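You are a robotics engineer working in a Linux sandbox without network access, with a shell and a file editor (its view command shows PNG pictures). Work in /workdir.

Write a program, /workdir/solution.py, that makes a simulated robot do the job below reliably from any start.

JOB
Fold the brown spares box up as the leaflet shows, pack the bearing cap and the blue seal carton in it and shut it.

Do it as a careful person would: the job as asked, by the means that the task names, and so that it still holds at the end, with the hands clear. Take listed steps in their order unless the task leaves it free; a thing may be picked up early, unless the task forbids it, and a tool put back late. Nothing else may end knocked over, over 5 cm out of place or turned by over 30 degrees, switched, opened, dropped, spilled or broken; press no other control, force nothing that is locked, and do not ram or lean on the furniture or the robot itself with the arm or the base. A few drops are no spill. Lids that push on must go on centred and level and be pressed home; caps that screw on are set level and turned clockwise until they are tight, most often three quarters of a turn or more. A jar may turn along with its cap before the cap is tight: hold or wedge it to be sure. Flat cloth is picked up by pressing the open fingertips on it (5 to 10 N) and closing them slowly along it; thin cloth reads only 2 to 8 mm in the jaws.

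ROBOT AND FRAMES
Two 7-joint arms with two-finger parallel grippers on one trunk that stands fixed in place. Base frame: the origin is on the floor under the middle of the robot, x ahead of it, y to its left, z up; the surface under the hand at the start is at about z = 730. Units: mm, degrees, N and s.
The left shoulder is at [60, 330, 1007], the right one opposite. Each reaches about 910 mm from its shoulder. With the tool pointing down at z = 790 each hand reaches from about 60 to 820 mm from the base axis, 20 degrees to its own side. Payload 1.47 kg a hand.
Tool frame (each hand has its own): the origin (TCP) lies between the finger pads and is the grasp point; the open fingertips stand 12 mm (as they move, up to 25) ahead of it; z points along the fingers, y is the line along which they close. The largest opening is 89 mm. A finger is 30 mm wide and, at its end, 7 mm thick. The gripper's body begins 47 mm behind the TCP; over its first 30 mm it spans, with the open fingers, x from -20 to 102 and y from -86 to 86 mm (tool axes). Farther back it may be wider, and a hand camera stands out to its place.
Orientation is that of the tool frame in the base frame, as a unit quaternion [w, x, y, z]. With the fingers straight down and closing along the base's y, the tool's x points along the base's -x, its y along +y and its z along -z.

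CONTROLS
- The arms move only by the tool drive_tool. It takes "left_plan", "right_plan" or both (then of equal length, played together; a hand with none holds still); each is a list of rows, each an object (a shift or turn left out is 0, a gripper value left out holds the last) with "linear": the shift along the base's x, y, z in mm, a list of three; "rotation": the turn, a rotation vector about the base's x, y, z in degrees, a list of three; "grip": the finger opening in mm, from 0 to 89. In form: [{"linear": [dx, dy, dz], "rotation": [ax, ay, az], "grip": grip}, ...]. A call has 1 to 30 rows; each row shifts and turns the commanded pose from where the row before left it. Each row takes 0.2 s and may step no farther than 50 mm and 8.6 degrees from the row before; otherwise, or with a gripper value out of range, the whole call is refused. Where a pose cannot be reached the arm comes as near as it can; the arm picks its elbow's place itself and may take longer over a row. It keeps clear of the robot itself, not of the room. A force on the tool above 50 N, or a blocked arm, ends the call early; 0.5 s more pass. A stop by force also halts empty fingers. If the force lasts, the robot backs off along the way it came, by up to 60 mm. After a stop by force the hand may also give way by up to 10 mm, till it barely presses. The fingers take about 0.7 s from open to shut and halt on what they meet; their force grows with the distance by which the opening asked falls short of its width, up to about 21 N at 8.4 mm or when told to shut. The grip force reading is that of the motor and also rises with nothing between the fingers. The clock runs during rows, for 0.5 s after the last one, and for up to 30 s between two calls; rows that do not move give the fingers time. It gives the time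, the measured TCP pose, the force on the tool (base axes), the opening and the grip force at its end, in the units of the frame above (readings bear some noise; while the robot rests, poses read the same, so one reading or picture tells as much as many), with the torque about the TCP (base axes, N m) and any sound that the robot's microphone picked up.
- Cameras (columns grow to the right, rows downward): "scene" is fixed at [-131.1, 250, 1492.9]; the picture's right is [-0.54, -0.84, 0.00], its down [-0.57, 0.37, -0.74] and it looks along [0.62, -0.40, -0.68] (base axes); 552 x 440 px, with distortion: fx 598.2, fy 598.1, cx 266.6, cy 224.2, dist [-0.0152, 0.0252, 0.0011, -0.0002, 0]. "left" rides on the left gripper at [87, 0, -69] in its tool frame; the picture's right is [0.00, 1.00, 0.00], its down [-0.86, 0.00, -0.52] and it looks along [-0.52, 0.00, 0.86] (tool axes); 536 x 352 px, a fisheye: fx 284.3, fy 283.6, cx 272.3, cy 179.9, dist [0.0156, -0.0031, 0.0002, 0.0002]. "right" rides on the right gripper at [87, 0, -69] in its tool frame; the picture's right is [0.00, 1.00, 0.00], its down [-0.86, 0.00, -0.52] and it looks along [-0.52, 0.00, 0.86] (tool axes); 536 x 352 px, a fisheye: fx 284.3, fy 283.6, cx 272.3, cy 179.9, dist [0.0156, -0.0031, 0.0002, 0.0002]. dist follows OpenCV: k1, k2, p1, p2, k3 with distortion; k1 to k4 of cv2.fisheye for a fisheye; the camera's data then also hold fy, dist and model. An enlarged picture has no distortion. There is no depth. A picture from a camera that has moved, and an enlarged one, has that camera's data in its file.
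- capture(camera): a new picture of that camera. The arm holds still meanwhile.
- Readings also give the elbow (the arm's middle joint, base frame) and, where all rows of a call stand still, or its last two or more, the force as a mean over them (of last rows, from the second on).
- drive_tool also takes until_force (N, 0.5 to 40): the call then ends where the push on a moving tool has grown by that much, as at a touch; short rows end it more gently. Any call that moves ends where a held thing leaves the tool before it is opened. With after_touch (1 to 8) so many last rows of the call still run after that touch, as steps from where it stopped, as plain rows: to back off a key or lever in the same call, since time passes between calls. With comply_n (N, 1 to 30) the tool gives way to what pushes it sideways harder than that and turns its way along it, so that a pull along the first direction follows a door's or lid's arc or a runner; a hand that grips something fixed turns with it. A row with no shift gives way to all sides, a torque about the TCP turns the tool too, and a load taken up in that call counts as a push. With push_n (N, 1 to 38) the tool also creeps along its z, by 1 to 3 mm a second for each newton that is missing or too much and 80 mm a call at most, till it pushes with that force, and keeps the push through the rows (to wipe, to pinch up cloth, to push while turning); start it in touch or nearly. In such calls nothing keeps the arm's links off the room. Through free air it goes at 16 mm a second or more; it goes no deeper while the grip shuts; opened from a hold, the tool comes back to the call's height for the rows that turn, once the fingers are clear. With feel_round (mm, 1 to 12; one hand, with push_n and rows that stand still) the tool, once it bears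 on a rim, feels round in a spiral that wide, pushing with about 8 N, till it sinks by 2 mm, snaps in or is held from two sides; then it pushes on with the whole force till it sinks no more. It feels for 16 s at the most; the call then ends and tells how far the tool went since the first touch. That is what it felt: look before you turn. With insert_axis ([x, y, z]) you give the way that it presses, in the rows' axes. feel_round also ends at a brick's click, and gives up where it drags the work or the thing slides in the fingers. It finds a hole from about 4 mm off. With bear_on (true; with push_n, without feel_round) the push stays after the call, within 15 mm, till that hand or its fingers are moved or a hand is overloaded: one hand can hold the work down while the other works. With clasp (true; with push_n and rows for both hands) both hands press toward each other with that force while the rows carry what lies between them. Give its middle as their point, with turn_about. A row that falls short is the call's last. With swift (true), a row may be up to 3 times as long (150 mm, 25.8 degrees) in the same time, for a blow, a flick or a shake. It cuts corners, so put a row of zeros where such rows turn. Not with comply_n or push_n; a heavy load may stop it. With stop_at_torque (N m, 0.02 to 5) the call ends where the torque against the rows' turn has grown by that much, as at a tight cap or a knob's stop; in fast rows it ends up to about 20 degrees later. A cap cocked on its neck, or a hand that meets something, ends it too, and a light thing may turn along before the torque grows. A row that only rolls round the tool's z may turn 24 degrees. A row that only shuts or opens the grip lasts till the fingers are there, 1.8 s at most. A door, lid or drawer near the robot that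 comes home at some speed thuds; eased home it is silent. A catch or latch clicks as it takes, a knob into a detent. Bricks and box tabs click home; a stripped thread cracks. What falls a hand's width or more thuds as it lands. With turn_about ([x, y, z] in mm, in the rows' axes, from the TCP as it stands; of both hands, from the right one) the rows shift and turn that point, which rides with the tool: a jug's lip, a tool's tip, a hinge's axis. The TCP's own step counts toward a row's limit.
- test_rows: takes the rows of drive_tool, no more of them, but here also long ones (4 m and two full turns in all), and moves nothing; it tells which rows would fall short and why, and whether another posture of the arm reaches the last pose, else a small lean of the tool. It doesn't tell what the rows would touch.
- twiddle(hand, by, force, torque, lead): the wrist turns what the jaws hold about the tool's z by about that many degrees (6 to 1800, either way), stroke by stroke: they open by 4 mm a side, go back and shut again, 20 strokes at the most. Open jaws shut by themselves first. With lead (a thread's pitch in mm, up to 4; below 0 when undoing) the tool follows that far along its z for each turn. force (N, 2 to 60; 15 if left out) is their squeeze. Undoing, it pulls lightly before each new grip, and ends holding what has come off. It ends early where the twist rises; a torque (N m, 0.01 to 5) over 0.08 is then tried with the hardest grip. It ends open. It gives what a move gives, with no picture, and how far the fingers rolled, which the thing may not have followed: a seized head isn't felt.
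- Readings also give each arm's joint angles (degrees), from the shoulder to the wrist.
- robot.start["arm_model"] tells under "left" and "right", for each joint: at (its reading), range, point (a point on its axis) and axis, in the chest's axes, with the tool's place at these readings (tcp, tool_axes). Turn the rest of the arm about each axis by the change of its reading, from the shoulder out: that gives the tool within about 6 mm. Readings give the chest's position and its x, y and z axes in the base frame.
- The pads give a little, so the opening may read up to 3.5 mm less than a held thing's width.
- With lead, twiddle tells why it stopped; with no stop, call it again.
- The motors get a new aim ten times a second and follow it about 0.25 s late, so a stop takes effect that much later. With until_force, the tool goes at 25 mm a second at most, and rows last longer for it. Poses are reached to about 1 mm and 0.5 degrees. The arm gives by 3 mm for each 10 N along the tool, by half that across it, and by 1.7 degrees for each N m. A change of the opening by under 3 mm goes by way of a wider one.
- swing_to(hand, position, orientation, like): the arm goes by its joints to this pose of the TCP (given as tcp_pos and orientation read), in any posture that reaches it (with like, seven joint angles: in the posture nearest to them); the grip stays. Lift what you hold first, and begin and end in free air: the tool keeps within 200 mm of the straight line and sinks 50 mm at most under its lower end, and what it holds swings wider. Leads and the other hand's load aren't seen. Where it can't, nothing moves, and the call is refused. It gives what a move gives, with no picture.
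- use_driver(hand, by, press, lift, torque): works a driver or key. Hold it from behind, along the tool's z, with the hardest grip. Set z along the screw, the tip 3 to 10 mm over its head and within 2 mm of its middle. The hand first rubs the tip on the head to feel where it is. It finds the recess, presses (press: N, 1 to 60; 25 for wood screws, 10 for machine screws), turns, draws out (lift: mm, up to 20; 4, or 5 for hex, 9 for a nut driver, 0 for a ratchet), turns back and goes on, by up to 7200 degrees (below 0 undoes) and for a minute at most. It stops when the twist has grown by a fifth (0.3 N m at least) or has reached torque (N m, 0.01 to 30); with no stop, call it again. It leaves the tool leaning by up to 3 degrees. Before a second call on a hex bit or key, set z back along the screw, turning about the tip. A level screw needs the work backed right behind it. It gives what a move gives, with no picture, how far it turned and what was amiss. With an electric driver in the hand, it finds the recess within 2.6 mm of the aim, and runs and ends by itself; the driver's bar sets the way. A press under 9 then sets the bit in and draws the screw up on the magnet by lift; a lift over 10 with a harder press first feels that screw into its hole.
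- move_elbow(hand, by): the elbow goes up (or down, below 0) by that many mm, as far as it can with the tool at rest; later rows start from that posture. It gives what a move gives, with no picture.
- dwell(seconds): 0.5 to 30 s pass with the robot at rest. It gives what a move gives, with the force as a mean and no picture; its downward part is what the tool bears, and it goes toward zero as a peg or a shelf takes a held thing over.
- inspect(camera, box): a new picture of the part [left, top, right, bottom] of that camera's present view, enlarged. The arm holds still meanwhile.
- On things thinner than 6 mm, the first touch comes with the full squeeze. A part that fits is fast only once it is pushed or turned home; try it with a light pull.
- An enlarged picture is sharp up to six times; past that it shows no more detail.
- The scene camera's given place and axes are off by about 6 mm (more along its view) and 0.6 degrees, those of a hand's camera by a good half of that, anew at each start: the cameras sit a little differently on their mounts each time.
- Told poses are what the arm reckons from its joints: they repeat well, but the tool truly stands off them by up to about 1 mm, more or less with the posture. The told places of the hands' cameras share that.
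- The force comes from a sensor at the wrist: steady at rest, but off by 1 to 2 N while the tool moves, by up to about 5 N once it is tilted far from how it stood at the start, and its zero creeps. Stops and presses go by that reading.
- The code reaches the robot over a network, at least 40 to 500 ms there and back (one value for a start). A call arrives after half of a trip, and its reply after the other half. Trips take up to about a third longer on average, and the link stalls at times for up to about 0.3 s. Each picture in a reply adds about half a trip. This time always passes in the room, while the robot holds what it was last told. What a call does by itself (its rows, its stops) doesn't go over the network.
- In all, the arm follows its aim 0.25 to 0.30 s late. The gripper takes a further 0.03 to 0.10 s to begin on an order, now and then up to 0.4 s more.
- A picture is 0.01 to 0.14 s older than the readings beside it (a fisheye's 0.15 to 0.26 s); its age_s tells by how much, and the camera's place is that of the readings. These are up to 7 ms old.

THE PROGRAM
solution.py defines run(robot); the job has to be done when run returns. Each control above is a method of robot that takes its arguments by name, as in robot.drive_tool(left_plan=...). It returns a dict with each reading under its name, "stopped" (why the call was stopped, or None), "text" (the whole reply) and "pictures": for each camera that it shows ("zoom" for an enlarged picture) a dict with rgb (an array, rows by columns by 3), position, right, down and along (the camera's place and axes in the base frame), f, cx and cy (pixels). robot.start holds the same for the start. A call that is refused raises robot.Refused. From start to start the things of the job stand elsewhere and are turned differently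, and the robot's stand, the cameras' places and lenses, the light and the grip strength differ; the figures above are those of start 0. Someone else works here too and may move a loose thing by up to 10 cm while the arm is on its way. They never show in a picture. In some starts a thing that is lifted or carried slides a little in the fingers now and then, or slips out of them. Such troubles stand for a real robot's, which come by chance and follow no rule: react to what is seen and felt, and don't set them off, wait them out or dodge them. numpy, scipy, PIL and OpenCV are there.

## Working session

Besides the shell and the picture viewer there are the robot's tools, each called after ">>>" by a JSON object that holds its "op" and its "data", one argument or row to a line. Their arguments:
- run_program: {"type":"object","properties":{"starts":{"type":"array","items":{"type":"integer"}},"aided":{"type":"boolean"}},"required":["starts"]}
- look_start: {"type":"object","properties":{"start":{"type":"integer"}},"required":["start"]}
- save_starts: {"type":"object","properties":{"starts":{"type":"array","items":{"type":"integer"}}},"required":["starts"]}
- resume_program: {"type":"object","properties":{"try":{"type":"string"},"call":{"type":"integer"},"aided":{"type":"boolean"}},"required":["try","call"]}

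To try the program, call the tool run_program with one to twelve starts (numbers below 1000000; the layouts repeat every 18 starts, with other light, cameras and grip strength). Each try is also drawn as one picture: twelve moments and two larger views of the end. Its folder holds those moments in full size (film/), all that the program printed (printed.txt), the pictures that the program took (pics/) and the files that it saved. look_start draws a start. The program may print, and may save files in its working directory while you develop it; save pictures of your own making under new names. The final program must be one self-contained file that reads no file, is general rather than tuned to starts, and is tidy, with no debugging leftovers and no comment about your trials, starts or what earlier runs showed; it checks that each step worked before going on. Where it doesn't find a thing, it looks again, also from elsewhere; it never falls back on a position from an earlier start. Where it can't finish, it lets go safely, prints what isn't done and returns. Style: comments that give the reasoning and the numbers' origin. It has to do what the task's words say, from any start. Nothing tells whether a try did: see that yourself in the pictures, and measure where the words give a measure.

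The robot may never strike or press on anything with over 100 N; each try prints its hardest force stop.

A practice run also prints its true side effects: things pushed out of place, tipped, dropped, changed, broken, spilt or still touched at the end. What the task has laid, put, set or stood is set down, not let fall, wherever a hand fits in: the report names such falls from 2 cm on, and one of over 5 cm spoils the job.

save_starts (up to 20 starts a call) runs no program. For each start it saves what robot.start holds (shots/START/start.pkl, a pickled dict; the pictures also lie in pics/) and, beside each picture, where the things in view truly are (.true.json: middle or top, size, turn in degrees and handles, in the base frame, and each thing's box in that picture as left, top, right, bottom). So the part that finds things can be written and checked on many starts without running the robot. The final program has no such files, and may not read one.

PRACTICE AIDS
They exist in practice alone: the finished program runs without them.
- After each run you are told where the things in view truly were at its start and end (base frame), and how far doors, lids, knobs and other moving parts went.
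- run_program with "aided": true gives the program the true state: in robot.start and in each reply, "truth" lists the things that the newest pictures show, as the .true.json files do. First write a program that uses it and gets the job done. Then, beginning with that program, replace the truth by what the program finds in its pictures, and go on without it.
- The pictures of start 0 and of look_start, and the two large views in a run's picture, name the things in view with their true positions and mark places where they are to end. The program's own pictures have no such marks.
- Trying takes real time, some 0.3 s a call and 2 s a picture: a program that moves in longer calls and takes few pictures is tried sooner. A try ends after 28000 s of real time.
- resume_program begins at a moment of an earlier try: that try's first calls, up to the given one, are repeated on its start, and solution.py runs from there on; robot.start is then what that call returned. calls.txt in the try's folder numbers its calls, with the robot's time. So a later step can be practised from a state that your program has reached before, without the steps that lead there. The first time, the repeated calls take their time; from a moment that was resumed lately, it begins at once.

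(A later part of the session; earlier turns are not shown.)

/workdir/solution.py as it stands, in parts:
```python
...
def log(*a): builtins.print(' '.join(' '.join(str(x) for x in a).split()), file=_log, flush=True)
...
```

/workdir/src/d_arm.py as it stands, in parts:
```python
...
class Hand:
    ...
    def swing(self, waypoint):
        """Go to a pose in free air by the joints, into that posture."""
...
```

>>> {"op": "run_program", "data": {
  "starts": [2,8,14,11],
  "aided": true
}}

```text
start 2: the program ran to its end; ended at 623 s after 357 calls; force stops 0; side effects: none; picture: runs/053_start2/film.png
truly, at the start (base frame, mm): brown spares box middle [635.0, -262.0, 731.0], turned -174.0 degrees; bearing cap middle [608.0, -2.0, 742.0], turned 86.0 degrees; brown spares box inside top [635.0, -264.0, 733.0], turned -174.0 degrees; blue seal carton middle [569.0, 83.0, 741.0], turned -101.0 degrees; brown spares box right side middle [509.0, -275.0, 731.0], turned to 0.0 degrees (shut 90.0, open 0.0); brown spares box right back ear middle [520.0, -386.0, 731.0], turned to 0.0 degrees (shut 90.0, open 0.0); brown spares box right front ear middle [498.0, -163.0, 731.0], turned to -0.0 degrees (shut 90.0, open 0.0); brown spares box right lid wing middle [540.0, -495.0, 731.0], turned to 0.0 degrees (shut 90.0, open 0.0); brown spares box back wall middle [646.0, -374.0, 731.0], turned to -0.0 degrees (shut 90.0, open 0.0); brown spares box front wall middle [624.0, -151.0, 731.0], turned to -0.0 degrees (shut 90.0, open 0.0); gauge caddy middle [590.0, 345.0, 748.0], turned -90.0 degrees; brown spares box wall top middle [622.0, -122.0, 731.0], turned to -0.0 degrees (shut 90.0, open 0.0); brown spares box lid middle [656.0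, -481.0, 731.0], turned to 0.0 degrees (shut 90.0, open 0.0); brown spares box inner wall middle [619.0, -94.0, 731.0], turned to -0.0 degrees (shut 90.0, open 0.0)
truly, at the end (base frame, mm): brown spares box middle [511.0, -195.0, 731.0], turned -165.0 degrees; bearing cap middle [608.0, -2.0, 742.0], turned 86.0 degrees; brown spares box inside top [511.0, -196.0, 733.0], turned -165.0 degrees; blue seal carton middle [569.0, 83.0, 741.0], turned -101.0 degrees; brown spares box inner wall middle [483.0, -91.0, 786.0], turned to 69.2 degrees (shut 90.0, open 0.0); brown spares box wall top middle [478.0, -73.0, 768.0], turned to 34.1 degrees (shut 90.0, open 0.0); brown spares box front wall middle [483.0, -92.0, 748.0], turned to 40.4 degrees (shut 90.0, open 0.0); brown spares box right back ear middle [458.0, -297.0, 761.0], turned to 86.1 degrees (shut 90.0, open 0.0); brown spares box left back ear middle [605.0, -258.0, 759.0], turned to 86.5 degrees (shut 90.0, open 0.0); brown spares box left front ear middle [560.0, -94.0, 759.0], turned to 86.8 degrees (shut 90.0, open 0.0); brown spares box right front ear middle [413.0, -128.0, 761.0], turned to 77.0 degrees (shut 90.0, open 0.0); brown spares box back wall middle [540.0, -303.0, 731.0], turned to 0.0 degrees (shut 90.0, open 0.0); brown spares box left side middle [610.0, -168.0, 757.0], turned to 86.2 degrees (shut 90.0, open 0.0); brown spares box right side middle [409.0, -222.0, 757.0], turned to 81.8 degrees (shut 90.0, open 0.0); brown spares box lid middle [567.0, -407.0, 731.0], turned to -0.0 degrees (shut 90.0, open 0.0); brown spares box right lid wing middle [455.0, -440.0, 732.0], turned to 0.1 degrees (shut 90.0, open 0.0)
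truly, parts that move: brown spares box right side turns from 90 (shut) to 0 (open) degrees: 0 at the start, 0 to 148.6 on the way, 81.8 at the end; brown spares box right back ear turns from 90 (shut) to 0 (open) degrees: 0 at the start, -35 to 154.4 on the way, 86.1 at the end; brown spares box right front ear turns from 90 (shut) to 0 (open) degrees: -0 at the start, -35.1 to 150.8 on the way, 77 at the end; brown spares box right lid wing turns from 90 (shut) to 0 (open) degrees: 0 at the start, 0 to 0.2 on the way, 0.1 at the end; brown spares box back wall turns from 90 (shut) to 0 (open) degrees: -0 at the start, -0.3 to 0.2 on the way, 0 at the end; brown spares box front wall turns from 90 (shut) to 0 (open) degrees: -0 at the start, -0 to 92.1 on the way, 40.4 at the end; brown spares box wall top turns from 90 (shut) to 0 (open) degrees: -0 at the start, -0 to 61.2 on the way, 34.1 at the end; brown spares box lid turns from 90 (shut) to 0 (open) degrees: 0 at the start, -0.2 to 0.2 on the way, -0 at the end
ear 0.51
ear 0.81
ear 0.54
ear 0.4
Trying again: the front wall is not locked
Trying again: the inner wall is not under the fingers
Trying again: the panel is in the way of the fingers
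Trying again: the panel is in the way of the fingers
Trying again: the panel is in the way of the fingers
Not finished: the panel is in the way of the fingers.  Folded: [('side', -1), ('side', 1), ('ears', -1), ('ears', 1)]; packed: []; the lid is not shut.

start 8: the program ran to its end; ended at 640 s after 273 calls; force stops 0; side effects: none; picture: runs/053_start8/film.png
truly, at the start (base frame, mm): brown spares box middle [497.0, -330.0, 731.0], turned 166.0 degrees; bearing cap middle [537.0, 137.0, 742.0], turned -169.0 degrees; brown spares box inside top [496.0, -331.0, 733.0], turned 166.0 degrees; blue seal carton middle [450.0, -36.0, 741.0], turned 121.0 degrees; brown spares box back wall middle [469.0, -438.0, 731.0], turned to -0.0 degrees (shut 90.0, open 0.0); brown spares box right side middle [373.0, -298.0, 731.0], turned to 0.0 degrees (shut 90.0, open 0.0); brown spares box right back ear middle [346.0, -407.0, 731.0], turned to 0.0 degrees (shut 90.0, open 0.0); brown spares box front wall middle [524.0, -221.0, 731.0], turned to -0.0 degrees (shut 90.0, open 0.0); brown spares box left side middle [620.0, -361.0, 731.0], turned to 0.0 degrees (shut 90.0, open 0.0); brown spares box left back ear middle [592.0, -469.0, 731.0], turned to 0.0 degrees (shut 90.0, open 0.0); brown spares box lid middle [442.0, -542.0, 731.0], turned to 0.0 degrees (shut 90.0, open 0.0); brown spares box wall top middle [531.0, -193.0, 731.0], turned to -0.0 degrees (shut 90.0, open 0.0); brown spares box right front ear middle [401.0, -189.0, 731.0], turned to -0.0 degrees (shut 90.0, open 0.0); brown spares box right lid wing middle [328.0, -516.0, 731.0], turned to 0.0 degrees (shut 90.0, open 0.0); brown spares box inner wall middle [538.0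, -165.0, 731.0], turned to -0.0 degrees (shut 90.0, open 0.0); brown spares box left front ear middle [647.0, -252.0, 731.0], turned to -0.0 degrees (shut 90.0, open 0.0)
truly, at the end (base frame, mm): brown spares box middle [449.0, -160.0, 732.0], turned -174.0 degrees; bearing cap middle [537.0, 137.0, 742.0], turned -169.0 degrees; brown spares box inside top [450.0, -162.0, 733.0], turned -174.0 degrees; blue seal carton middle [450.0, -36.0, 741.0], turned 121.0 degrees; brown spares box wall top middle [440.0, -77.0, 783.0], turned to 80.8 degrees (shut 90.0, open 0.0); brown spares box inner wall middle [441.0, -81.0, 759.0], turned to 98.3 degrees (shut 90.0, open 0.0); brown spares box front wall middle [440.0, -74.0, 757.0], turned to 89.5 degrees (shut 90.0, open 0.0); brown spares box left front ear middle [512.0, -70.0, 757.0], turned to 89.6 degrees (shut 90.0, open 0.0); brown spares box right front ear middle [368.0, -85.0, 758.0], turned to 89.6 degrees (shut 90.0, open 0.0); brown spares box left side middle [550.0, -149.0, 757.0], turned to 89.6 degrees (shut 90.0, open 0.0); brown spares box right side middle [348.0, -171.0, 757.0], turned to 88.7 degrees (shut 90.0, open 0.0); brown spares box left back ear middle [531.0, -236.0, 757.0], turned to 88.5 degrees (shut 90.0, open 0.0); brown spares box right back ear middle [385.0, -253.0, 758.0], turned to 86.2 degrees (shut 90.0, open 0.0); brown spares box back wall middle [461.0, -272.0, 732.0], turned to -0.0 degrees (shut 90.0, open 0.0); brown spares box lid flap middle [482.0, -463.0, 752.0], turned to 80.1 degrees (shut 90.0, open 0.0); brown spares box right lid wing middle [378.0, -392.0, 751.0], turned to 94.3 degrees (shut 90.0, open 0.0)
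truly, parts that move: brown spares box back wall turns from 90 (shut) to 0 (open) degrees: -0 at the start, -0.1 to 0.2 on the way, -0 at the end; brown spares box right side turns from 90 (shut) to 0 (open) degrees: 0 at the start, 0 to 148 on the way, 88.7 at the end; brown spares box right back ear turns from 90 (shut) to 0 (open) degrees: 0 at the start, -32.3 to 151.9 on the way, 86.2 at the end; brown spares box front wall turns from 90 (shut) to 0 (open) degrees: -0 at the start, -0 to 91.1 on the way, 89.5 at the end; brown spares box left side turns from 90 (shut) to 0 (open) degrees: 0 at the start, 0 to 148.6 on the way, 89.6 at the end; brown spares box left back ear turns from 90 (shut) to 0 (open) degrees: 0 at the start, -34.9 to 155.9 on the way, 88.5 at the end; brown spares box lid turns from 90 (shut) to 0 (open) degrees: 0 at the start, -0.2 to 0.2 on the way, 0 at the end; brown spares box wall top turns from 90 (shut) to 0 (open) degrees: -0 at the start, -0 to 97.3 on the way, 80.8 at the end
ear 0.59
ear 0.61
ear 0.75
ear 0.03
Trying again: there is nothing under the holding hand
Trying again: there is nothing under the holding hand
Trying again: there is nothing under the holding hand
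Trying again: there is nothing under the holding hand
Trying again: there is nothing under the holding hand
Not finished: there is nothing under the holding hand.  Folded: [('side', 1), ('side', -1), ('ears', -1), ('ears', 1), 'front', 'flap', ('wing', 1), ('wing', -1)]; packed: []; the lid is not shut.

start 14: the program ran to its end; ended at 688 s after 336 calls; force stops 0; side effects: none; picture: runs/053_start14/film.png
truly, at the start (base frame, mm): brown spares box middle [493.0, -146.0, 731.0], turned 175.0 degrees; bearing cap middle [739.0, 85.0, 742.0], turned 129.0 degrees; brown spares box inside top [493.0, -147.0, 733.0], turned 175.0 degrees; blue seal carton middle [572.0, 98.0, 741.0], turned -179.0 degrees; brown spares box inner wall middle [508.0, 23.0, 731.0], turned to -0.0 degrees (shut 90.0, open 0.0); brown spares box right back ear middle [357.0, -246.0, 731.0], turned to 0.0 degrees (shut 90.0, open 0.0); brown spares box right side middle [367.0, -135.0, 731.0], turned to 0.0 degrees (shut 90.0, open 0.0); brown spares box back wall middle [484.0, -258.0, 731.0], turned to -0.0 degrees (shut 90.0, open 0.0); brown spares box wall top middle [506.0, -5.0, 731.0], turned to -0.0 degrees (shut 90.0, open 0.0); brown spares box right front ear middle [377.0, -23.0, 731.0], turned to -0.0 degrees (shut 90.0, open 0.0); brown spares box front wall middle [503.0, -34.0, 731.0], turned to -0.0 degrees (shut 90.0, open 0.0); brown spares box right lid wing middle [358.0, -357.0, 731.0], turned to 0.0 degrees (shut 90.0, open 0.0); brown spares box lid middle [474.0, -364.0, 731.0], turned to 0.0 degrees (shut 90.0, open 0.0); brown spares box left back ear middle [610.0, -268.0, 731.0], turned to 0.0 degrees (shut 90.0, open 0.0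); brown spares box left side middle [620.0, -157.0, 731.0], turned to 0.0 degrees (shut 90.0, open 0.0); gauge caddy middle [490.0, 445.0, 748.0], turned -90.0 degrees
truly, at the end (base frame, mm): brown spares box wall top middle [471.0, -50.0, 783.0], turned to 81.1 degrees (shut 90.0, open 0.0); brown spares box front wall middle [471.0, -47.0, 757.0], turned to 89.5 degrees (shut 90.0, open 0.0); brown spares box lid flap middle [472.0, -58.0, 764.0], turned to 87.9 degrees (shut 90.0, open 0.0); brown spares box inner wall middle [471.0, -54.0, 758.0], turned to 98.0 degrees (shut 90.0, open 0.0); brown spares box lid middle [477.0, -140.0, 784.0], turned to 91.7 degrees (shut 90.0, open 0.0); brown spares box right lid wing middle [381.0, -143.0, 764.0], turned to 92.8 degrees (shut 90.0, open 0.0); brown spares box left lid wing middle [572.0, -131.0, 764.0], turned to 92.8 degrees (shut 90.0, open 0.0); brown spares box right side middle [375.0, -140.0, 757.0], turned to 89.5 degrees (shut 90.0, open 0.0); brown spares box left side middle [578.0, -127.0, 757.0], turned to 89.8 degrees (shut 90.0, open 0.0); brown spares box back wall middle [482.0, -221.0, 757.0], turned to 87.5 degrees (shut 90.0, open 0.0); leaflet middle [842.0, -268.0, 863.0], turned -80.0 degrees; gauge caddy middle [490.0, 445.0, 748.0], turned -90.0 degrees; white stock carton middle [838.0, 70.0, 742.0], turned -92.0 degrees
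truly, parts that move: brown spares box inner wall turns from 90 (shut) to 0 (open) degrees: -0 at the start, -0 to 109.7 on the way, 98 at the end; brown spares box right back ear turns from 90 (shut) to 0 (open) degrees: 0 at the start, -31.1 to 151.5 on the way, 89.4 at the end; brown spares box right side turns from 90 (shut) to 0 (open) degrees: 0 at the start, 0 to 147.7 on the way, 89.5 at the end; brown spares box back wall turns from 90 (shut) to 0 (open) degrees: -0 at the start, -0.1 to 90.5 on the way, 87.5 at the end; brown spares box wall top turns from 90 (shut) to 0 (open) degrees: -0 at the start, -0 to 89.3 on the way, 81.1 at the end; brown spares box right front ear turns from 90 (shut) to 0 (open) degrees: -0 at the start, -31.1 to 151.3 on the way, 89.6 at the end; brown spares box front wall turns from 90 (shut) to 0 (open) degrees: -0 at the start, -0 to 91.2 on the way, 89.5 at the end; brown spares box right lid wing turns from 90 (shut) to 0 (open) degrees: 0 at the start, 0 to 164.5 on the way, 92.8 at the end
ear 1.0
ear 0.61
ear 0.7
ear 0.59
The box is folded, packed and shut.

start 11: the program ran to its end; ended at 745 s after 362 calls; force stops 1, the hardest at 50 N; side effects: none; picture: runs/053_start11/film.png
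truly, at the start (base frame, mm): brown spares box middle [407.0, -27.0, 731.0], turned -163.0 degrees; bearing cap middle [320.0, 314.0, 742.0], turned -68.0 degrees; brown spares box inside top [407.0, -29.0, 733.0], turned -163.0 degrees; blue seal carton middle [435.0, 273.0, 741.0], turned 122.0 degrees; brown spares box left side middle [528.0, 10.0, 731.0], turned to 0.0 degrees (shut 90.0, open 0.0); brown spares box left back ear middle [561.0, -97.0, 731.0], turned to 0.0 degrees (shut 90.0, open 0.0); leaflet middle [748.0, -125.0, 863.0], turned -94.0 degrees; gauge caddy middle [440.0, 545.0, 748.0], turned -90.0 degrees; brown spares box left front ear middle [496.0, 117.0, 731.0], turned to -0.0 degrees (shut 90.0, open 0.0); brown spares box back wall middle [440.0, -135.0, 731.0], turned to -0.0 degrees (shut 90.0, open 0.0); brown spares box left lid wing middle [583.0, -206.0, 731.0], turned to 0.0 degrees (shut 90.0, open 0.0); brown spares box front wall middle [374.0, 80.0, 731.0], turned to -0.0 degrees (shut 90.0, open 0.0); brown spares box wall top middle [366.0, 108.0, 731.0], turned to -0.0 degrees (shut 90.0, open 0.0); brown spares box lid middle [471.0, -237.0, 731.0], turned to 0.0 degrees (shut 90.0, open 0.0); brown spares box inner wall middle [357.0, 135.0, 731.0], turned to -0.0 degrees (shut 90.0, open 0.0); brown spares box right side middle [285.0, -64.0, 731.0], turned to 0.0 degrees (shut 90.0, open 0.0)
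truly, at the end (base frame, mm): brown spares box middle [382.0, 128.0, 731.0], turned -165.0 degrees; brown spares box wall top middle [360.0, 208.0, 783.0], turned to 80.8 degrees (shut 90.0, open 0.0); brown spares box front wall middle [359.0, 211.0, 757.0], turned to 89.5 degrees (shut 90.0, open 0.0); brown spares box lid flap middle [362.0, 200.0, 765.0], turned to 88.1 degrees (shut 90.0, open 0.0); brown spares box inner wall middle [361.0, 205.0, 759.0], turned to 98.3 degrees (shut 90.0, open 0.0); brown spares box lid middle [384.0, 121.0, 784.0], turned to 91.4 degrees (shut 90.0, open 0.0); leaflet middle [748.0, -125.0, 863.0], turned -94.0 degrees; brown spares box left lid wing middle [475.0, 150.0, 764.0], turned to 92.6 degrees (shut 90.0, open 0.0); brown spares box right lid wing middle [290.0, 99.0, 764.0], turned to 92.1 degrees (shut 90.0, open 0.0); brown spares box left side middle [480.0, 155.0, 757.0], turned to 89.5 degrees (shut 90.0, open 0.0); brown spares box right side middle [284.0, 101.0, 757.0], turned to 89.5 degrees (shut 90.0, open 0.0); brown spares box back wall middle [405.0, 43.0, 757.0], turned to 87.4 degrees (shut 90.0, open 0.0); gauge caddy middle [440.0, 545.0, 748.0], turned -90.0 degrees
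truly, parts that move: brown spares box left side turns from 90 (shut) to 0 (open) degrees: 0 at the start, 0 to 148.4 on the way, 89.5 at the end; brown spares box left back ear turns from 90 (shut) to 0 (open) degrees: 0 at the start, -33.8 to 156.7 on the way, 90 at the end; brown spares box left front ear turns from 90 (shut) to 0 (open) degrees: -0 at the start, -33.8 to 158 on the way, 89.6 at the end; brown spares box back wall turns from 90 (shut) to 0 (open) degrees: -0 at the start, -1.8 to 90.5 on the way, 87.4 at the end; brown spares box left lid wing turns from 90 (shut) to 0 (open) degrees: 0 at the start, 0 to 164.1 on the way, 92.6 at the end; brown spares box front wall turns from 90 (shut) to 0 (open) degrees: -0 at the start, -0 to 90.9 on the way, 89.5 at the end; brown spares box wall top turns from 90 (shut) to 0 (open) degrees: -0 at the start, -0 to 97.3 on the way, 80.8 at the end; brown spares box lid turns from 90 (shut) to 0 (open) degrees: 0 at the start, -1.2 to 91.9 on the way, 91.4 at the end
Trying again: the right arm was stopped in row 1 (left hand): the force on the tool passed its limit at 50 N (the readings are from after the stop); the commanded pose is now the measured one
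ear 0.54
ear 0.52
ear 0.61
ear 0.34
The box is folded, packed and shut.
```

```bash
cd /workdir; cat > dev/lg.sh <<'E'
#!/bin/bash
# lg.sh run from to : compact log between two patterns
sed -n "/$2/,/$3/p" /workdir/runs/$1*/log.txt | grep -v "right_sides\|stand_by\|^fit\|^located" | sed 's/fold\.//; s/do_all\.//; s/roll_front_wall/rfw/; s/curl_front_wall/curl/; s/lay_inner_wall/lay/; s/STOP stopped in/STOP/; s/ \+/ /g; s/\[ /[/g; s/\(left\|right\) hand out of reach, approached as far as the arm can/OOR/' | cut -c1-${4:-150}
E
dev/lg.sh 053_start2 "make_ready', 'front" "PRINT Trying again: the inner" 170 | head -75
```

```text
===== ('make_ready', 'front', -5) call 134 [507.9 -247.9 26.7] Ls=80 Rs=77 LF=87 RF=84 LB=87 RB=86
135 254s let_go.rise r [-7.2 -19.1 14.9] F [-0. -0.5 0. ] g0.0 o [0 0 0] | | [2.7 -0.1 -0.3]
136 255s let_go.rise r [-6.8 -19. 110.8] F [0.3 -0.1 -0.1] g0.0 o [0 0 -1] | | [2.7 -0.1 -0.3]
140 261s locate.hover r [0.3 -150.6 150.3] F [-0.1 -0. -0.5] g0.0 o [0 0 0] | | [2.7 -0.2 -0.3]
143 265s make_ready.slide_box r [103.1 -19.4 21. ] F [-0.1 -0.4 0. ] g44.1 o [0 0 0] | | [-0.8 0.5 -0. ]
144 266s slide_box.grip r [103.2 -19.4 19.7] F [0.2 -0. 0.1] g2.8 o [0 0 0] | Ls=90 | [-2.1 0.2 0.1]
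145 268s make_ready.slide_box r [155.2 21.4 19.7] F [-0.1 -0.7 0.1] g2.8 o [0 0 0] | | [-53.7 -41. 0. ]
146 270s slide_box.grip r [103. -19.4 21. ] F [-0. -0.2 0. ] g44.1 o [0 0 0] | Ls=86 | [-1.5 1.1 0. ]
147 271s slide_box.rise r [102.9 -19.4 112.1] F [0. 0.1 -0.3] g44.1 o [0 0 0] | | [-1.5 1.1 0. ]
149 273s hold.hover r [-0.5 -21.6 115.5] F [0. 0. 0.] g0.0 o [0 0 0] | | [-1.4 1. -0. ]
150 275s make_ready.hold r [0.1 -20.7 15.6] F [0.2 -0.1 0. ] g0.0 o [0 0 0] | | [-1.4 1. -0. ]
151 277s bear_down.touch r [-0.2 -20.9 8.6] F [0.3 -0. 0.5] g0.0 o [0 0 0] | | [-1.4 1. -0. ] T
152 279s hold.bear_down r [0.7 -21. 7.6] F [-11.7 0.6 28.3] g0.0 o [0 0 0] | | [-2.3 1.2 -0.1]
153 280s hold.bear_down r [0.6 -20.7 7.6] F [1.3 0.3 28. ] g0.0 o [0 0 0] | | [-2.3 1.2 -0.1]
154 282s locate.hover l [-1.3 111.2 150.3] F [0.3 -0.3 -0.1] g0.0 o [1 1 28] | | [-2.3 1.2 -0.1]
163 297s scoop.swing l [3.3 149.3 105.2] F [-0.2 0. -0.6] g0.0 o [1 0 28] | | [-1.3 0.6 -0.2]
164 298s swing.grip l [2.9 149.9 112.9] F [-0.4 0.2 -0.3] g75.2 o [1 0 28] | | [-1.3 0.6 -0.2]
165 300s curl.scoop l [2.7 149.1 12.6] F [-0.4 -0.1 -0.4] g75.2 o [1 0 28] | | [-1.3 0.6 -0.2]
166 301s scoop.touch l [2.9 150.2 6.2] F [0.2 0.1 0.3] g75.2 o [1 0 28] | | [-1.3 0.6 -0.2] T
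167 302s curl.scoop l [3. 164.1 7.2] F [-0.2 -0.1 -0.4] g75.2 o [1 0 28] | | [-1.3 0.6 -0.2]
168 304s scoop.touch l [3. 164.5 3.6] F [-0.6 -0.1 0.7] g75.2 o [1 0 28] | | [-1.3 0.6 -0.2] T
169 306s curl.scoop l [3.3 155.3 2.9] F [-0.5 6.4 3.5] g76.6 o [1 0 28] | | [-1.3 0.6 -0.2]
170 306s curl.scoop l [3.3 154.8 2.9] F [-0.5 9.1 4. ] g77.3 o [1 0 28] | | [-1.3 0.7 -0.2]
171 313s curl.scoop l [-1.8 139.3 52.6] F [0.1 7.5 1.2] g76.6 o [1 0 28] | fw=14 wt=14 iw=13 | [-1.3 1.5 -0.1]
172 315s curl.scoop l [-1.2 122. 67. ] F [0.8 3.4 0.5] g75.9 o [1 0 28] | fw=30 wt=13 iw=12 | [-1.3 1.5 -0.1]
173 318s rfw.curl l [0. 65.8 91.6] F [0.5 1.5 -0.1] g34.3 o [1 0 28] | LF=89 RF=89 fw=87 wt=7 iw=6 | [-1.3 1.5 -0.1]
174 319s rfw.curl l [0.1 37.3 74.7] F [-1.1 10.2 12.4] g30.1 o [3 -3 27] | LF=106 RF=96 fw=91 wt=43 iw=13 | [-1.2 1.6 -0.1]
175 323s rfw.curl l [-0.3 123.4 129.4] F [0.2 -0.1 -0.2] g59.8 o [1 0 28] | LF=87 RF=84 fw=46 wt=19 iw=1 | [-1.2 1.6 -0.1]
176 324s rfw.lay l [0.1 158.3 73.1] F [-0.2 -0.2 -0.3] g0.0 o [1 0 28] | | [-1.2 1.6 -0.1]
177 327s rfw.lay l [0.4 61.8 58.7] F [-0.6 11.7 16.9] g0.0 o [2 -1 28] | Ls=84 LF=113 RF=103 fw=92 wt=54 iw=28 | [-1.2 1.6 -0.1]
178 328s rfw.lay l [0.7 42.9 54.5] F [0.2 5.9 12.5] g0.0 o [2 -1 28] | Rs=83 LF=108 RF=102 wt=50 iw=43 | [-1.2 1.8 -0.1]
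179 330s rfw.lay l [0.4 42.5 61.4] F [0.4 0.5 1.1] g0.0 o [1 0 29] | LF=97 RF=96 fw=91 wt=49 iw=34 | [-1.2 1.8 -0.1]
180 333s rfw l [-0.7 67.4 50. ] F [0.5 0.1 1.9] g52.1 o [1 0 28] | LF=89 RF=90 fw=86 wt=53 iw=36 | [-1.2 1.8 -0.1]
181 335s rfw l [-0.3 66.9 34.6] F [0.6 -1.7 3.6] g47.9 o [1 0 28] | Ls=85 Rs=85 LF=91 RF=91 fw=88 wt=58 iw=56 | [-1.2 1.8 -0.1]
182 336s rfw l [-0.5 72.4 23.5] F [0.2 -0.9 5.6] g30.1 o [1 0 28] | Ls=86 Rs=86 LF=89 RF=89 wt=57 iw=90 | [-1.2 1.7 0. ]
183 338s rfw l [-2.1 84.7 2.7] F [-1.2 -7.1 -0.1] g9.1 o [-1 2 31] | Ls=88 Rs=88 LF=90 RF=90 fw=90 wt=61 iw=118 | [-1. -1.1 0. ]
184 344s rfw l [-2.1 84.9 2.7] F [-0.3 -6.3 -0.3] g9.1 o [0 3 29] | | [-1.1 -1.4 -0. ]
185 345s rfw.grip l [-2.1 84.9 2.7] F [-0.7 -6.4 -0.2] g9.1 o [0 3 29] | | [-1.1 -1.4 -0. ]
186 346s rfw l [-0.3 82.3 69.2] F [-0.3 0. -0.3] g25.5 o [0 2 29] | Ls=86 Rs=82 LF=87 RF=85 fw=52 wt=34 iw=69 | [-0.9 -1.3 0.1]
187 347s rfw l [-0.1 76.8 61.9] F [0.2 -0.3 1. ] g0.0 o [1 2 29] | fw=51 wt=36 iw=77 | [-0.9 -1.3 0.1]
188 349s rfw.touch l [-0.4 74.9 53.8] F [0. -0.4 8.7] g0.0 o [1 2 28] | Ls=90 Rs=90 LF=88 RF=90 wt=37 iw=85 | [-0.9 -1.3 0.1]
189 350s rfw.wait l [-0.4 74.9 53.8] F [0.1 -0.4 8.7] g0.0 o [1 2 28] | | [-0.9 -1.2 0.1]
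190 351s rfw.rise l [-0.3 77.4 63.4] F [0. 0.2 0. ] g0.0 o [1 2 28] | Ls=86 Rs=83 LF=87 RF=85 fw=50 wt=36 iw=75 | [-0.9 -1.2 0.1]
191 352s rfw.rise l [-0.7 78. 110.1] F [-0.4 0.2 -0.5] g0.0 o [1 2 29] | Rs=82 RF=84 wt=34 iw=69 | [-1. -1.1 0. ]
PRINT Trying again: the front wall is not locked
192 353s get_clear.rise l [0.3 77. 129.7] F [0. 0. -0.7] g0.0 o [1 2 28] | | [-1. -1.1 0. ]
193 354s get_clear.rise r [-9.1 -20.2 13.6] F [0.1 -0.3 -0.2] g0.0 o [0 0 0] | | [3.5 -0.5 -0.1]
194 356s get_clear.rise r [-8.9 -19.6 130. ] F [-0.1 -0.3 -0.5] g0.0 o [0 0 0] | | [3.5 -0.5 -0.1]
===== ('make_ready', 'front', 25) call 194 [533. -188. 26.9] Ls=86 Rs=82 LF=87 RF=84 LB=87 RB=86 fw=50 wt=34 iw=69
196 359s hold.hover r [-0.3 -20.8 115.2] F [0.3 -0.6 -0.2] g0.0 o [0 0 0] | | [3.5 -0.4 -0.1]
197 361s make_ready.hold r [0.3 -20.7 15.4] F [0.3 -0.4 -0.6] g0.0 o [0 0 0] | | [3.5 -0.4 -0.1]
198 362s bear_down.touch r [0.3 -20.6 8.5] F [0.2 -0.4 0.2] g0.0 o [0 0 0] | | [3.5 -0.4 -0.1] T
199 364s hold.bear_down r [1.3 -20.3 7.8] F [-10.2 0.3 27.8] g0.0 o [0 0 -1] | | [2.5 -0.2 -0.2]
200 366s hold.bear_down r [1.2 -20.4 7.8] F [2.1 1. 28. ] g0.0 o [0 0 0] | | [2.5 -0.2 -0.2]
201 368s hold.bear_down r [1.3 -20.5 7.8] F [-1.7 -0.5 28. ] g0.0 o [0 0 0] | | [2.5 -0.2 -0.2]
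202 369s locate.hover l [0.2 109.3 150.1] F [-0.3 -0.1 -0.3] g0.0 o [-1 0 28] | | [2.5 -0.2 -0.2]
205 372s let_go.rise r [-1.8 8.5 13.8] F [0.1 0. -0.4] g0.0 o [0 0 0] | | [2.1 -29.1 -0.2]
206 374s let_go.rise r [-2.1 8.9 110.7] F [-0.2 0.1 -0.2] g0.0 o [0 0 0] | | [2.1 -29.1 -0.2]
208 377s locate.hover r [0.3 -149.5 151.3] F [0.4 0.4 -0.3] g0.0 o [0 0 0] | | [2. -29.2 -0.2]
211 382s make_ready.slide_box r [102.2 -19.1 20.9] F [-0. -0.1 -0.2] g44.1 o [0 0 0] | | [-0.6 0.2 0. ]
212 383s slide_box.grip r [103.1 -20.2 21. ] F [0. -0.4 0.7] g2.8 o [0 0 0] | Ls=90 | [-1.3 0.6 -0.1]
213 386s make_ready.slide_box r [65.8 -10.6 21. ] F [0. 0.1 -0.1] g2.8 o [0 0 0] | | [37.2 -36.7 24. ]
214 387s slide_box.grip r [102.8 -20. 22.2] F [0. 0. -0.2] g44.1 o [0 0 0] | Ls=86 | [-1. 0.6 -0.1]
215 388s slide_box.rise r [102.7 -20.4 111. ] F [0.2 -0.1 -0.6] g44.1 o [0 0 0] | | [-1. 0.6 -0.1]
217 390s hold.hover r [-0.1 -20.2 117.2] F [-0.4 -0.2 -0.3] g0.0 o [-1 0 0] | | [-1.1 0.6 -0.1]
218 392s make_ready.hold r [-0.2 -20.7 16.4] F [0. 0.2 -0.3] g0.0 o [0 0 0] | | [-1.1 0.6 -0.1]
219 394s bear_down.touch r [-0.7 -21.6 8.3] F [0.1 -0.1 0.3] g0.0 o [0 0 0] | | [-1.1 0.6 -0.1] T
220 395s hold.bear_down r [-0.1 -21.3 7.7] F [-8.8 -3.6 26.9] g0.0 o [0 0 0] | | [-1.3 0.1 -0.2]
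221 397s hold.bear_down r [-0.2 -21.2 7.8] F [-0.3 1.8 28.4] g0.0 o [0 0 0] | | [-1.4 0.1 -0.2]
222 399s locate.hover l [1.5 109.9 150.5] F [-0. -0.2 -0.1] g0.0 o [-1 2 28] | | [-1.4 0.1 -0.2]
225 402s let_go.rise r [-6.9 6.9 16.5] F [-0.1 0. -0.6] g0.0 o [0 0 0] | | [2.6 -28.9 -0.4]
226 404s let_go.rise r [-6.3 6.8 110.3] F [-0.1 -0.1 -0.2] g0.0 o [0 0 0] | | [2.6 -28.9 -0.4]
228 406s hold.hover r [1. -21.3 116.3] F [0.2 -0.3 -0.4] g0.0 o [0 0 0] | | [2.5 -28.9 -0.4]
229 407s make_ready.hold r [0.1 -21.1 15.9] F [-0.1 0.1 -0.2] g0.0 o [0 0 0] | | [2.5 -28.9 -0.4]
230 409s bear_down.touch r [0.4 -21.2 8.5] F [-0.1 -0.1 0.1] g0.0 o [0 0 0] | | [1.9 -28.9 -0.3] T
```

```bash
cd /workdir; dev/lg.sh 053_start8 "make_ready', 'back" "END" 190 | head -16; grep "=====" runs/053_start8/log.txt | cut -c1-150 | head -10; echo; n=$(grep -n "PRINT Trying again: the right arm" runs/053_start11/log.txt | cut -d: -f1); sed -n "$((n-12)),$((n+2))p" runs/053_start11/log.txt | sed 's/ \+/ /g' | cut -c1-150
```

```text
===== ('make_ready', 'back', 46) call 229 [452.9 -165.2 5.5] Ls=90 Rs=89 LF=90 RF=90 LB=89 RB=86 fw=90 wt=81 iw=98 Lw=94 Rw=94 fl=80
230 548s let_go.rise l [-2.8 -171.6 8.1] F [1.4 -2.4 6.6] g0.0 o [0 1 0] | LB=88 | [2.4 -4.2 -0.6]
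231 550s let_go.rise l [-5.2 -167.5 102.5] F [0. 0.3 0.1] g0.0 o [-1 0 0] | | [3.2 -5.4 -0.6]
235 559s hold.rise l [-5.2 -166.9 109.7] F [0. 0.4 -0.9] g0.0 o [0 0 0] | | [3.2 -5.4 -0.6]
239 569s hold.hover l [-0.1 16.7 115. ] F [-0.1 0.5 -0.5] g0.0 o [0 1 0] | | [3.2 -5.5 -0.6]
240 571s make_ready.hold l [0.3 17.9 33.3] F [-0.1 0.6 -0.7] g0.0 o [-1 0 0] | | [3.2 -5.5 -0.6] {'OOR': 'row 5 (row 5: joint 1, 7 at its end (1 is at the shoulder); short by 18.0 mm and 1.0
241 573s bear_down.touch l [1.6 19.7 20.1] F [-0.3 0.1 -0.6] g0.0 o [0 0 0] | | [3.2 -5.5 -0.6]
PRINT Trying again: there is nothing under the holding hand
242 575s get_clear.rise l [0.3 18.5 128.5] F [-0.5 0.7 -0.4] g0.0 o [0 1 0] | | [3.1 -5.5 -0.7]
===== ('make_ready', 'back', 46) call 242 [452.9 -165.2 5.5] Ls=90 Rs=89 LF=90 RF=90 LB=88 RB=86 fw=90 wt=81 iw=98 Lw=94 Rw=94 fl=80
245 582s hold.hover l [-0.4 15.3 114.5] F [0.2 0.2 -0.9] g0.0 o [0 0 0] | | [3.2 -5.5 -0.6]
246 584s make_ready.hold l [-0.2 16.4 48.4] F [0.3 0.3 -0.7] g0.0 o [0 1 0] | | [3.2 -5.5 -0.6] {'OOR': 'row 4 (row 4: joint 1, 7 at its end (1 is at the shoulder); short by 9.0 mm and 0.0 d
247 586s bear_down.touch l [1.4 18. 36.5] F [-0.3 0.3 -0.6] g0.0 o [-1 0 0] | | [3.2 -5.5 -0.6]
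PRINT Trying again: there is nothing under the holding hand
248 589s get_clear.rise l [-0.5 16. 127.6] F [-0.1 0.2 -0.3] g0.0 o [-1 1 0] | | [3.1 -5.5 -0.7]
===== ('make_ready', 'back', 46) call 248 [452.9 -165.2 5.5] Ls=90 Rs=89 LF=90 RF=90 LB=88 RB=86 fw=90 wt=81 iw=98 Lw=94 Rw=94 fl=80
===== ('make_ready', ('side', 1), 32) call 29 [ 495.4 -328.6 -14.3]
===== ('make_ready', ('side', -1), 5) call 53 [ 497.3 -331. -14.4] Ls=87 LF=-15 LB=-15
===== ('make_ready', ('ears', -1), 29) call 69 [ 494.2 -330.2 -15.9] Ls=87 Rs=83 LF=-15 RF=-13 LB=-15 RB=-13
===== ('make_ready', ('ears', 1), -156) call 85 [ 496.4 -330.4 -15. ] Ls=80 Rs=79 LF=-15 RF=-13 LB=89 RB=87
===== ('make_ready', 'front', 15) call 120 [ 424.8 -280.4 15. ] Ls=82 Rs=74 LF=91 RF=88 LB=89 RB=86
===== ('make_ready', 'flap', -74) call 159 [ 424.5 -280.3 15. ] Ls=89 Rs=89 LF=90 RF=90 LB=89 RB=86 fw=90 wt=81 iw=98
===== ('make_ready', ('wing', 1), 16) call 197 [ 452. -164.5 6.2] Ls=90 Rs=89 LF=90 RF=90 LB=89 RB=86 fw=90 wt=81 iw=98 fl=80
===== ('make_ready', ('wing', -1), 16) call 213 [ 452.1 -164.3 6.1] Ls=90 Rs=89 LF=90 RF=90 LB=89 RB=86 fw=90 wt=81 iw=98 Lw=94 fl=80
===== ('make_ready', 'back', 46) call 229 [ 452.9 -165.2 5.5] Ls=90 Rs=89 LF=90 RF=90 LB=89 RB=86 fw=90 wt=81 iw=98 Lw=94 Rw=94 fl=80
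===== ('make_ready', 'back', 46) call 242 [ 452.9 -165.2 5.5] Ls=90 Rs=89 LF=90 RF=90 LB=88 RB=86 fw=90 wt=81 iw=98 Lw=94 Rw=94 fl=80

58 121s scoop.swing r [-107.8 -48. 105.3] F [ 0.3 -0.1 0. ] g0.0 o [-2 0 29] | | [-0.2 -1.6 -0.1]
59 122s swing.grip r [-107.9 -47.7 113.1] F [ 0.1 -0.2 -0.4] g75.1 o [-2 0 29] | | [-0.2 -1.6 -0.1]
60 124s fold_panel.scoop r [-107.9 -48.9 12.1] F [ 0. 0.1 -0.2] g75.1 o [-2 1 29] | | [-0.2 -1.6 -0.1]
61 126s scoop.touch r [-108.1 -48. 5.9] F [0.4 0.2 0.6] g75.1 o [-2 1 29] | | [-0.3 -1.6 -0.1] T
62 127s fold_panel.scoop r [-122.5 -48.7 6.7] F [ 0.5 0.2 -0.4] g75.1 o [-2 0 29] | | [-0.3 -1.6 -0.1]
63 129s scoop.touch r [-122.3 -48.4 3.3] F [0.5 0.3 0.4] g75.1 o [-2 0 29] | | [-0.3 -1.6 -0.1] T
64 131s fold_panel.scoop r [-114.2 -47.5 2.9] F [-6.6 -2. 5.4] g76.8 o [-2 0 28] | | [-0.3 -1.6 -0.1]
65 132s fold_panel.scoop r [-113.9 -47.4 2.9] F [-8.4 -1.2 6.6] g77.5 o [-2 0 29] | | [-0.3 -1.6 -0.1]
66 137s fold_panel.scoop r [-105.1 -43.9 36.8] F [-6.1 -0.2 0.4] g76.3 o [ 0 -1 28] | Rs=32 | [-2.3 -1. -1. ]
67 139s fold.fold_panel r [-101.6 -45.1 37.3] F [-9.1 -2.2 1.7] g73.6 o [ 1 0 27] | Rs=35 | [-4.3 -1.6 -1.8] {'right hand out of reach, approached as 
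68 141s fold_panel.wait r [-101.3 -45.2 37.5] F [-8.9 -2.5 1.9] g73.6 o [ 1 0 27] | | [-4.4 -1.9 -2. ]
69 142s fold.fold_panel r [-103.4 -44.8 25.6] F [-2.5 -0.5 -1.5] g25.7 o [2 1 5] | Rs=45 fw=2 bw=-2 lid=-1 | [-12. -2.7 -4.7] STOP stopped in row 1 (l
PRINT Trying again: the right arm was stopped in row 1 (left hand): the force on the tool passed its limit at 50 N (the readings are from after the st
70 144s get_clear.grip r [-102.3 -44.5 28. ] F [-2.5 -1. -0.7] g42.3 o [2 0 3] | Rs=38 fw=1 bw=-1 | [-12.3 -2.6 -4.8]
71 147s get_clear.rise r [-101.1 -44.1 131.9] F [0.1 0.2 0.6] g41.7 o [1 0 3] | Rs=19 bw=0 lid=0 | [-14.6 -2.1 -5.6]
```

```bash
cd /workdir; grep "^67 " runs/053_start11/log.txt | sed 's/.*{//' | cut -c1-330; sed -n '55,69p' runs/053_start11/joints.txt | tr -s ' '; grep "=====\|PRINT" runs/053_start11/log.txt | cut -c1-100 | head -8;  echo; sed -n '/^22[0-9] /,/^245 /p' runs/053_start8/joints.txt | grep " l " | tr -s ' '; grep " l " runs/053_start8/joints.txt | awk '{print $1,$5,$6,$7}' | tr -d '[' | sed -n '1,200p' | awk 'NR%6==0' | tr '\n' ';'; grep -c "swing.hover" runs/05[23]*/log.txt; grep "right_sides" runs/053_start2/log.txt | head -6 | sed 's/.*| \(.*\) |.*/\1/'
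```

```text
'right hand out of reach, approached as far as the arm can': 'row 2 (row 2: joint 1 at its end (1 is at the shoulder); short by 5.0 mm and 3.0 degrees)'} [ 175 7 -140 168 -40 -4 147]
55 drive_tool r [-80 20 105 132 -24 55 104]
56 dwell r [-79 19 104 132 -23 56 104]
57 capture r 
58 swing_to r [108 -33 -63 150 -43 56 157]
59 drive_tool r [109 -32 -63 149 -43 56 157]
60 drive_tool r [ 144 -16 -106 153 -45 31 158]
61 drive_tool r [ 148 -17 -110 152 -48 30 160]
62 drive_tool r [ 143 -14 -104 156 -45 28 159]
63 drive_tool r [ 146 -15 -108 155 -47 28 160]
64 drive_tool r [ 148 -17 -110 153 -48 29 159]
65 drive_tool r [ 148 -17 -111 153 -48 29 159]
66 drive_tool r [ 161 4 -133 167 -60 -8 160]
67 drive_tool r [ 175 7 -140 168 -40 -4 147]
68 dwell r [ 175 7 -140 168 -40 -4 147]
69 drive_tool r [ 163 7 -128 169 -41 -5 149]
===== ('make_ready', ('side', 1), 11) call 30 [406.4 -28.6 16.9]
===== ('make_ready', ('side', -1), 11) call 54 [406.8 -28.6 16.8] Ls=86 LF=-14 LB=-14
PRINT Trying again: the right arm was stopped in row 1 (left hand): the force on the tool passed its
===== ('make_ready', ('side', -1), 13) call 73 [404.3 -30.6 15.5] Ls=86 Rs=19 LF=-14 LB=-14
===== ('make_ready', ('ears', -1), 4) call 91 [417. -25. 21.] Ls=86 Rs=84 LF=-14 RF=-22 LB=-14 RB=-2
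PRINT ear 0.54
PRINT ear 0.52
===== ('make_ready', ('ears', 1), 16) call 104 [417.6 -24.9 20.9] Ls=79 Rs=81 LF=-14 RF=-22 LB=89 RB

230 drive_tool l [ 72 66 -26 62 49 39 126]
231 drive_tool l [ 73 56 -29 63 44 48 131]
235 drive_tool l [ 73 56 -30 63 44 48 131]
236 drive_tool l [ 73 54 -30 62 43 51 132]
237 drive_tool l [ 84 -5 -47 119 -4 65 114]
238 swing_to l [126 -27 -79 116 -28 72 133]
239 drive_tool l [ 174 -39 -121 112 -36 30 165]
240 drive_tool l [ 175 -51 -125 110 -56 26 175]
241 drive_tool l [ 176 -53 -126 110 -57 25 175]
242 drive_tool l [ 168 -44 -112 110 -46 36 170]
244 drive_tool l [128 -35 -77 116 -36 75 140]
245 drive_tool l [ 170 -44 -116 111 -47 34 172]
10 56 151 141;20 -55 133 54;33 27 68 41;89 -3 7 57;112 42 52 31;118 36 62 28;124   ;130 44 43 36;136 10 46 50;142 30 60 50;148 9 49 51;154 22 53 52;162 22 50 54;179 71 68 -27;236 73 54 -30;242 168 -44 -112;250 169 -43 -113;257 -34 -78 116;264 171 -43 -116;271 176 -49 -124;runs/052_start0/log.txt:1
runs/052_start13/log.txt:0
runs/052_start16/log.txt:1
runs/052_start6/log.txt:0
runs/053_start11/log.txt:0
runs/053_start14/log.txt:0
runs/053_start2/log.txt:0
runs/053_start8/log.txt:0
157 285s roll_front_wall.right_sides l [146.6 60.6 38.7] F [ 0.1 -0.3 -0.1] g0.0 o [ 1 0 28] | | [-1.3 0.6 -0.2]
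158 287s roll_front_wall.right_sides l [131.6 61.8 37.7] F [-0.3 0. -0.3] g0.0 o [ 1 0 28] | | [-1.3 0.6 -0.2]
159 288s roll_front_wall.right_sides l [138.5 61.6 99.8] F [-0.1 0.2 -0.5] g0.0 o [ 1 0 28] | | [-1.3 0.6 -0.2]
160 292s roll_front_wall.right_sides l [-148.3 60.4 38. ] F [ 0.3 -0. -0.3] g0.0 o [ 1 0 28] | | [-1.3 0.6 -0.2]
Rs=82
162 295s roll_front_wall.right_sides l [-140.3 60.1 99.7] F [-0.1 0.3 -0.4] g0.0 o [ 1 0 28] | | [-1.3 0.6 -0.2]
```

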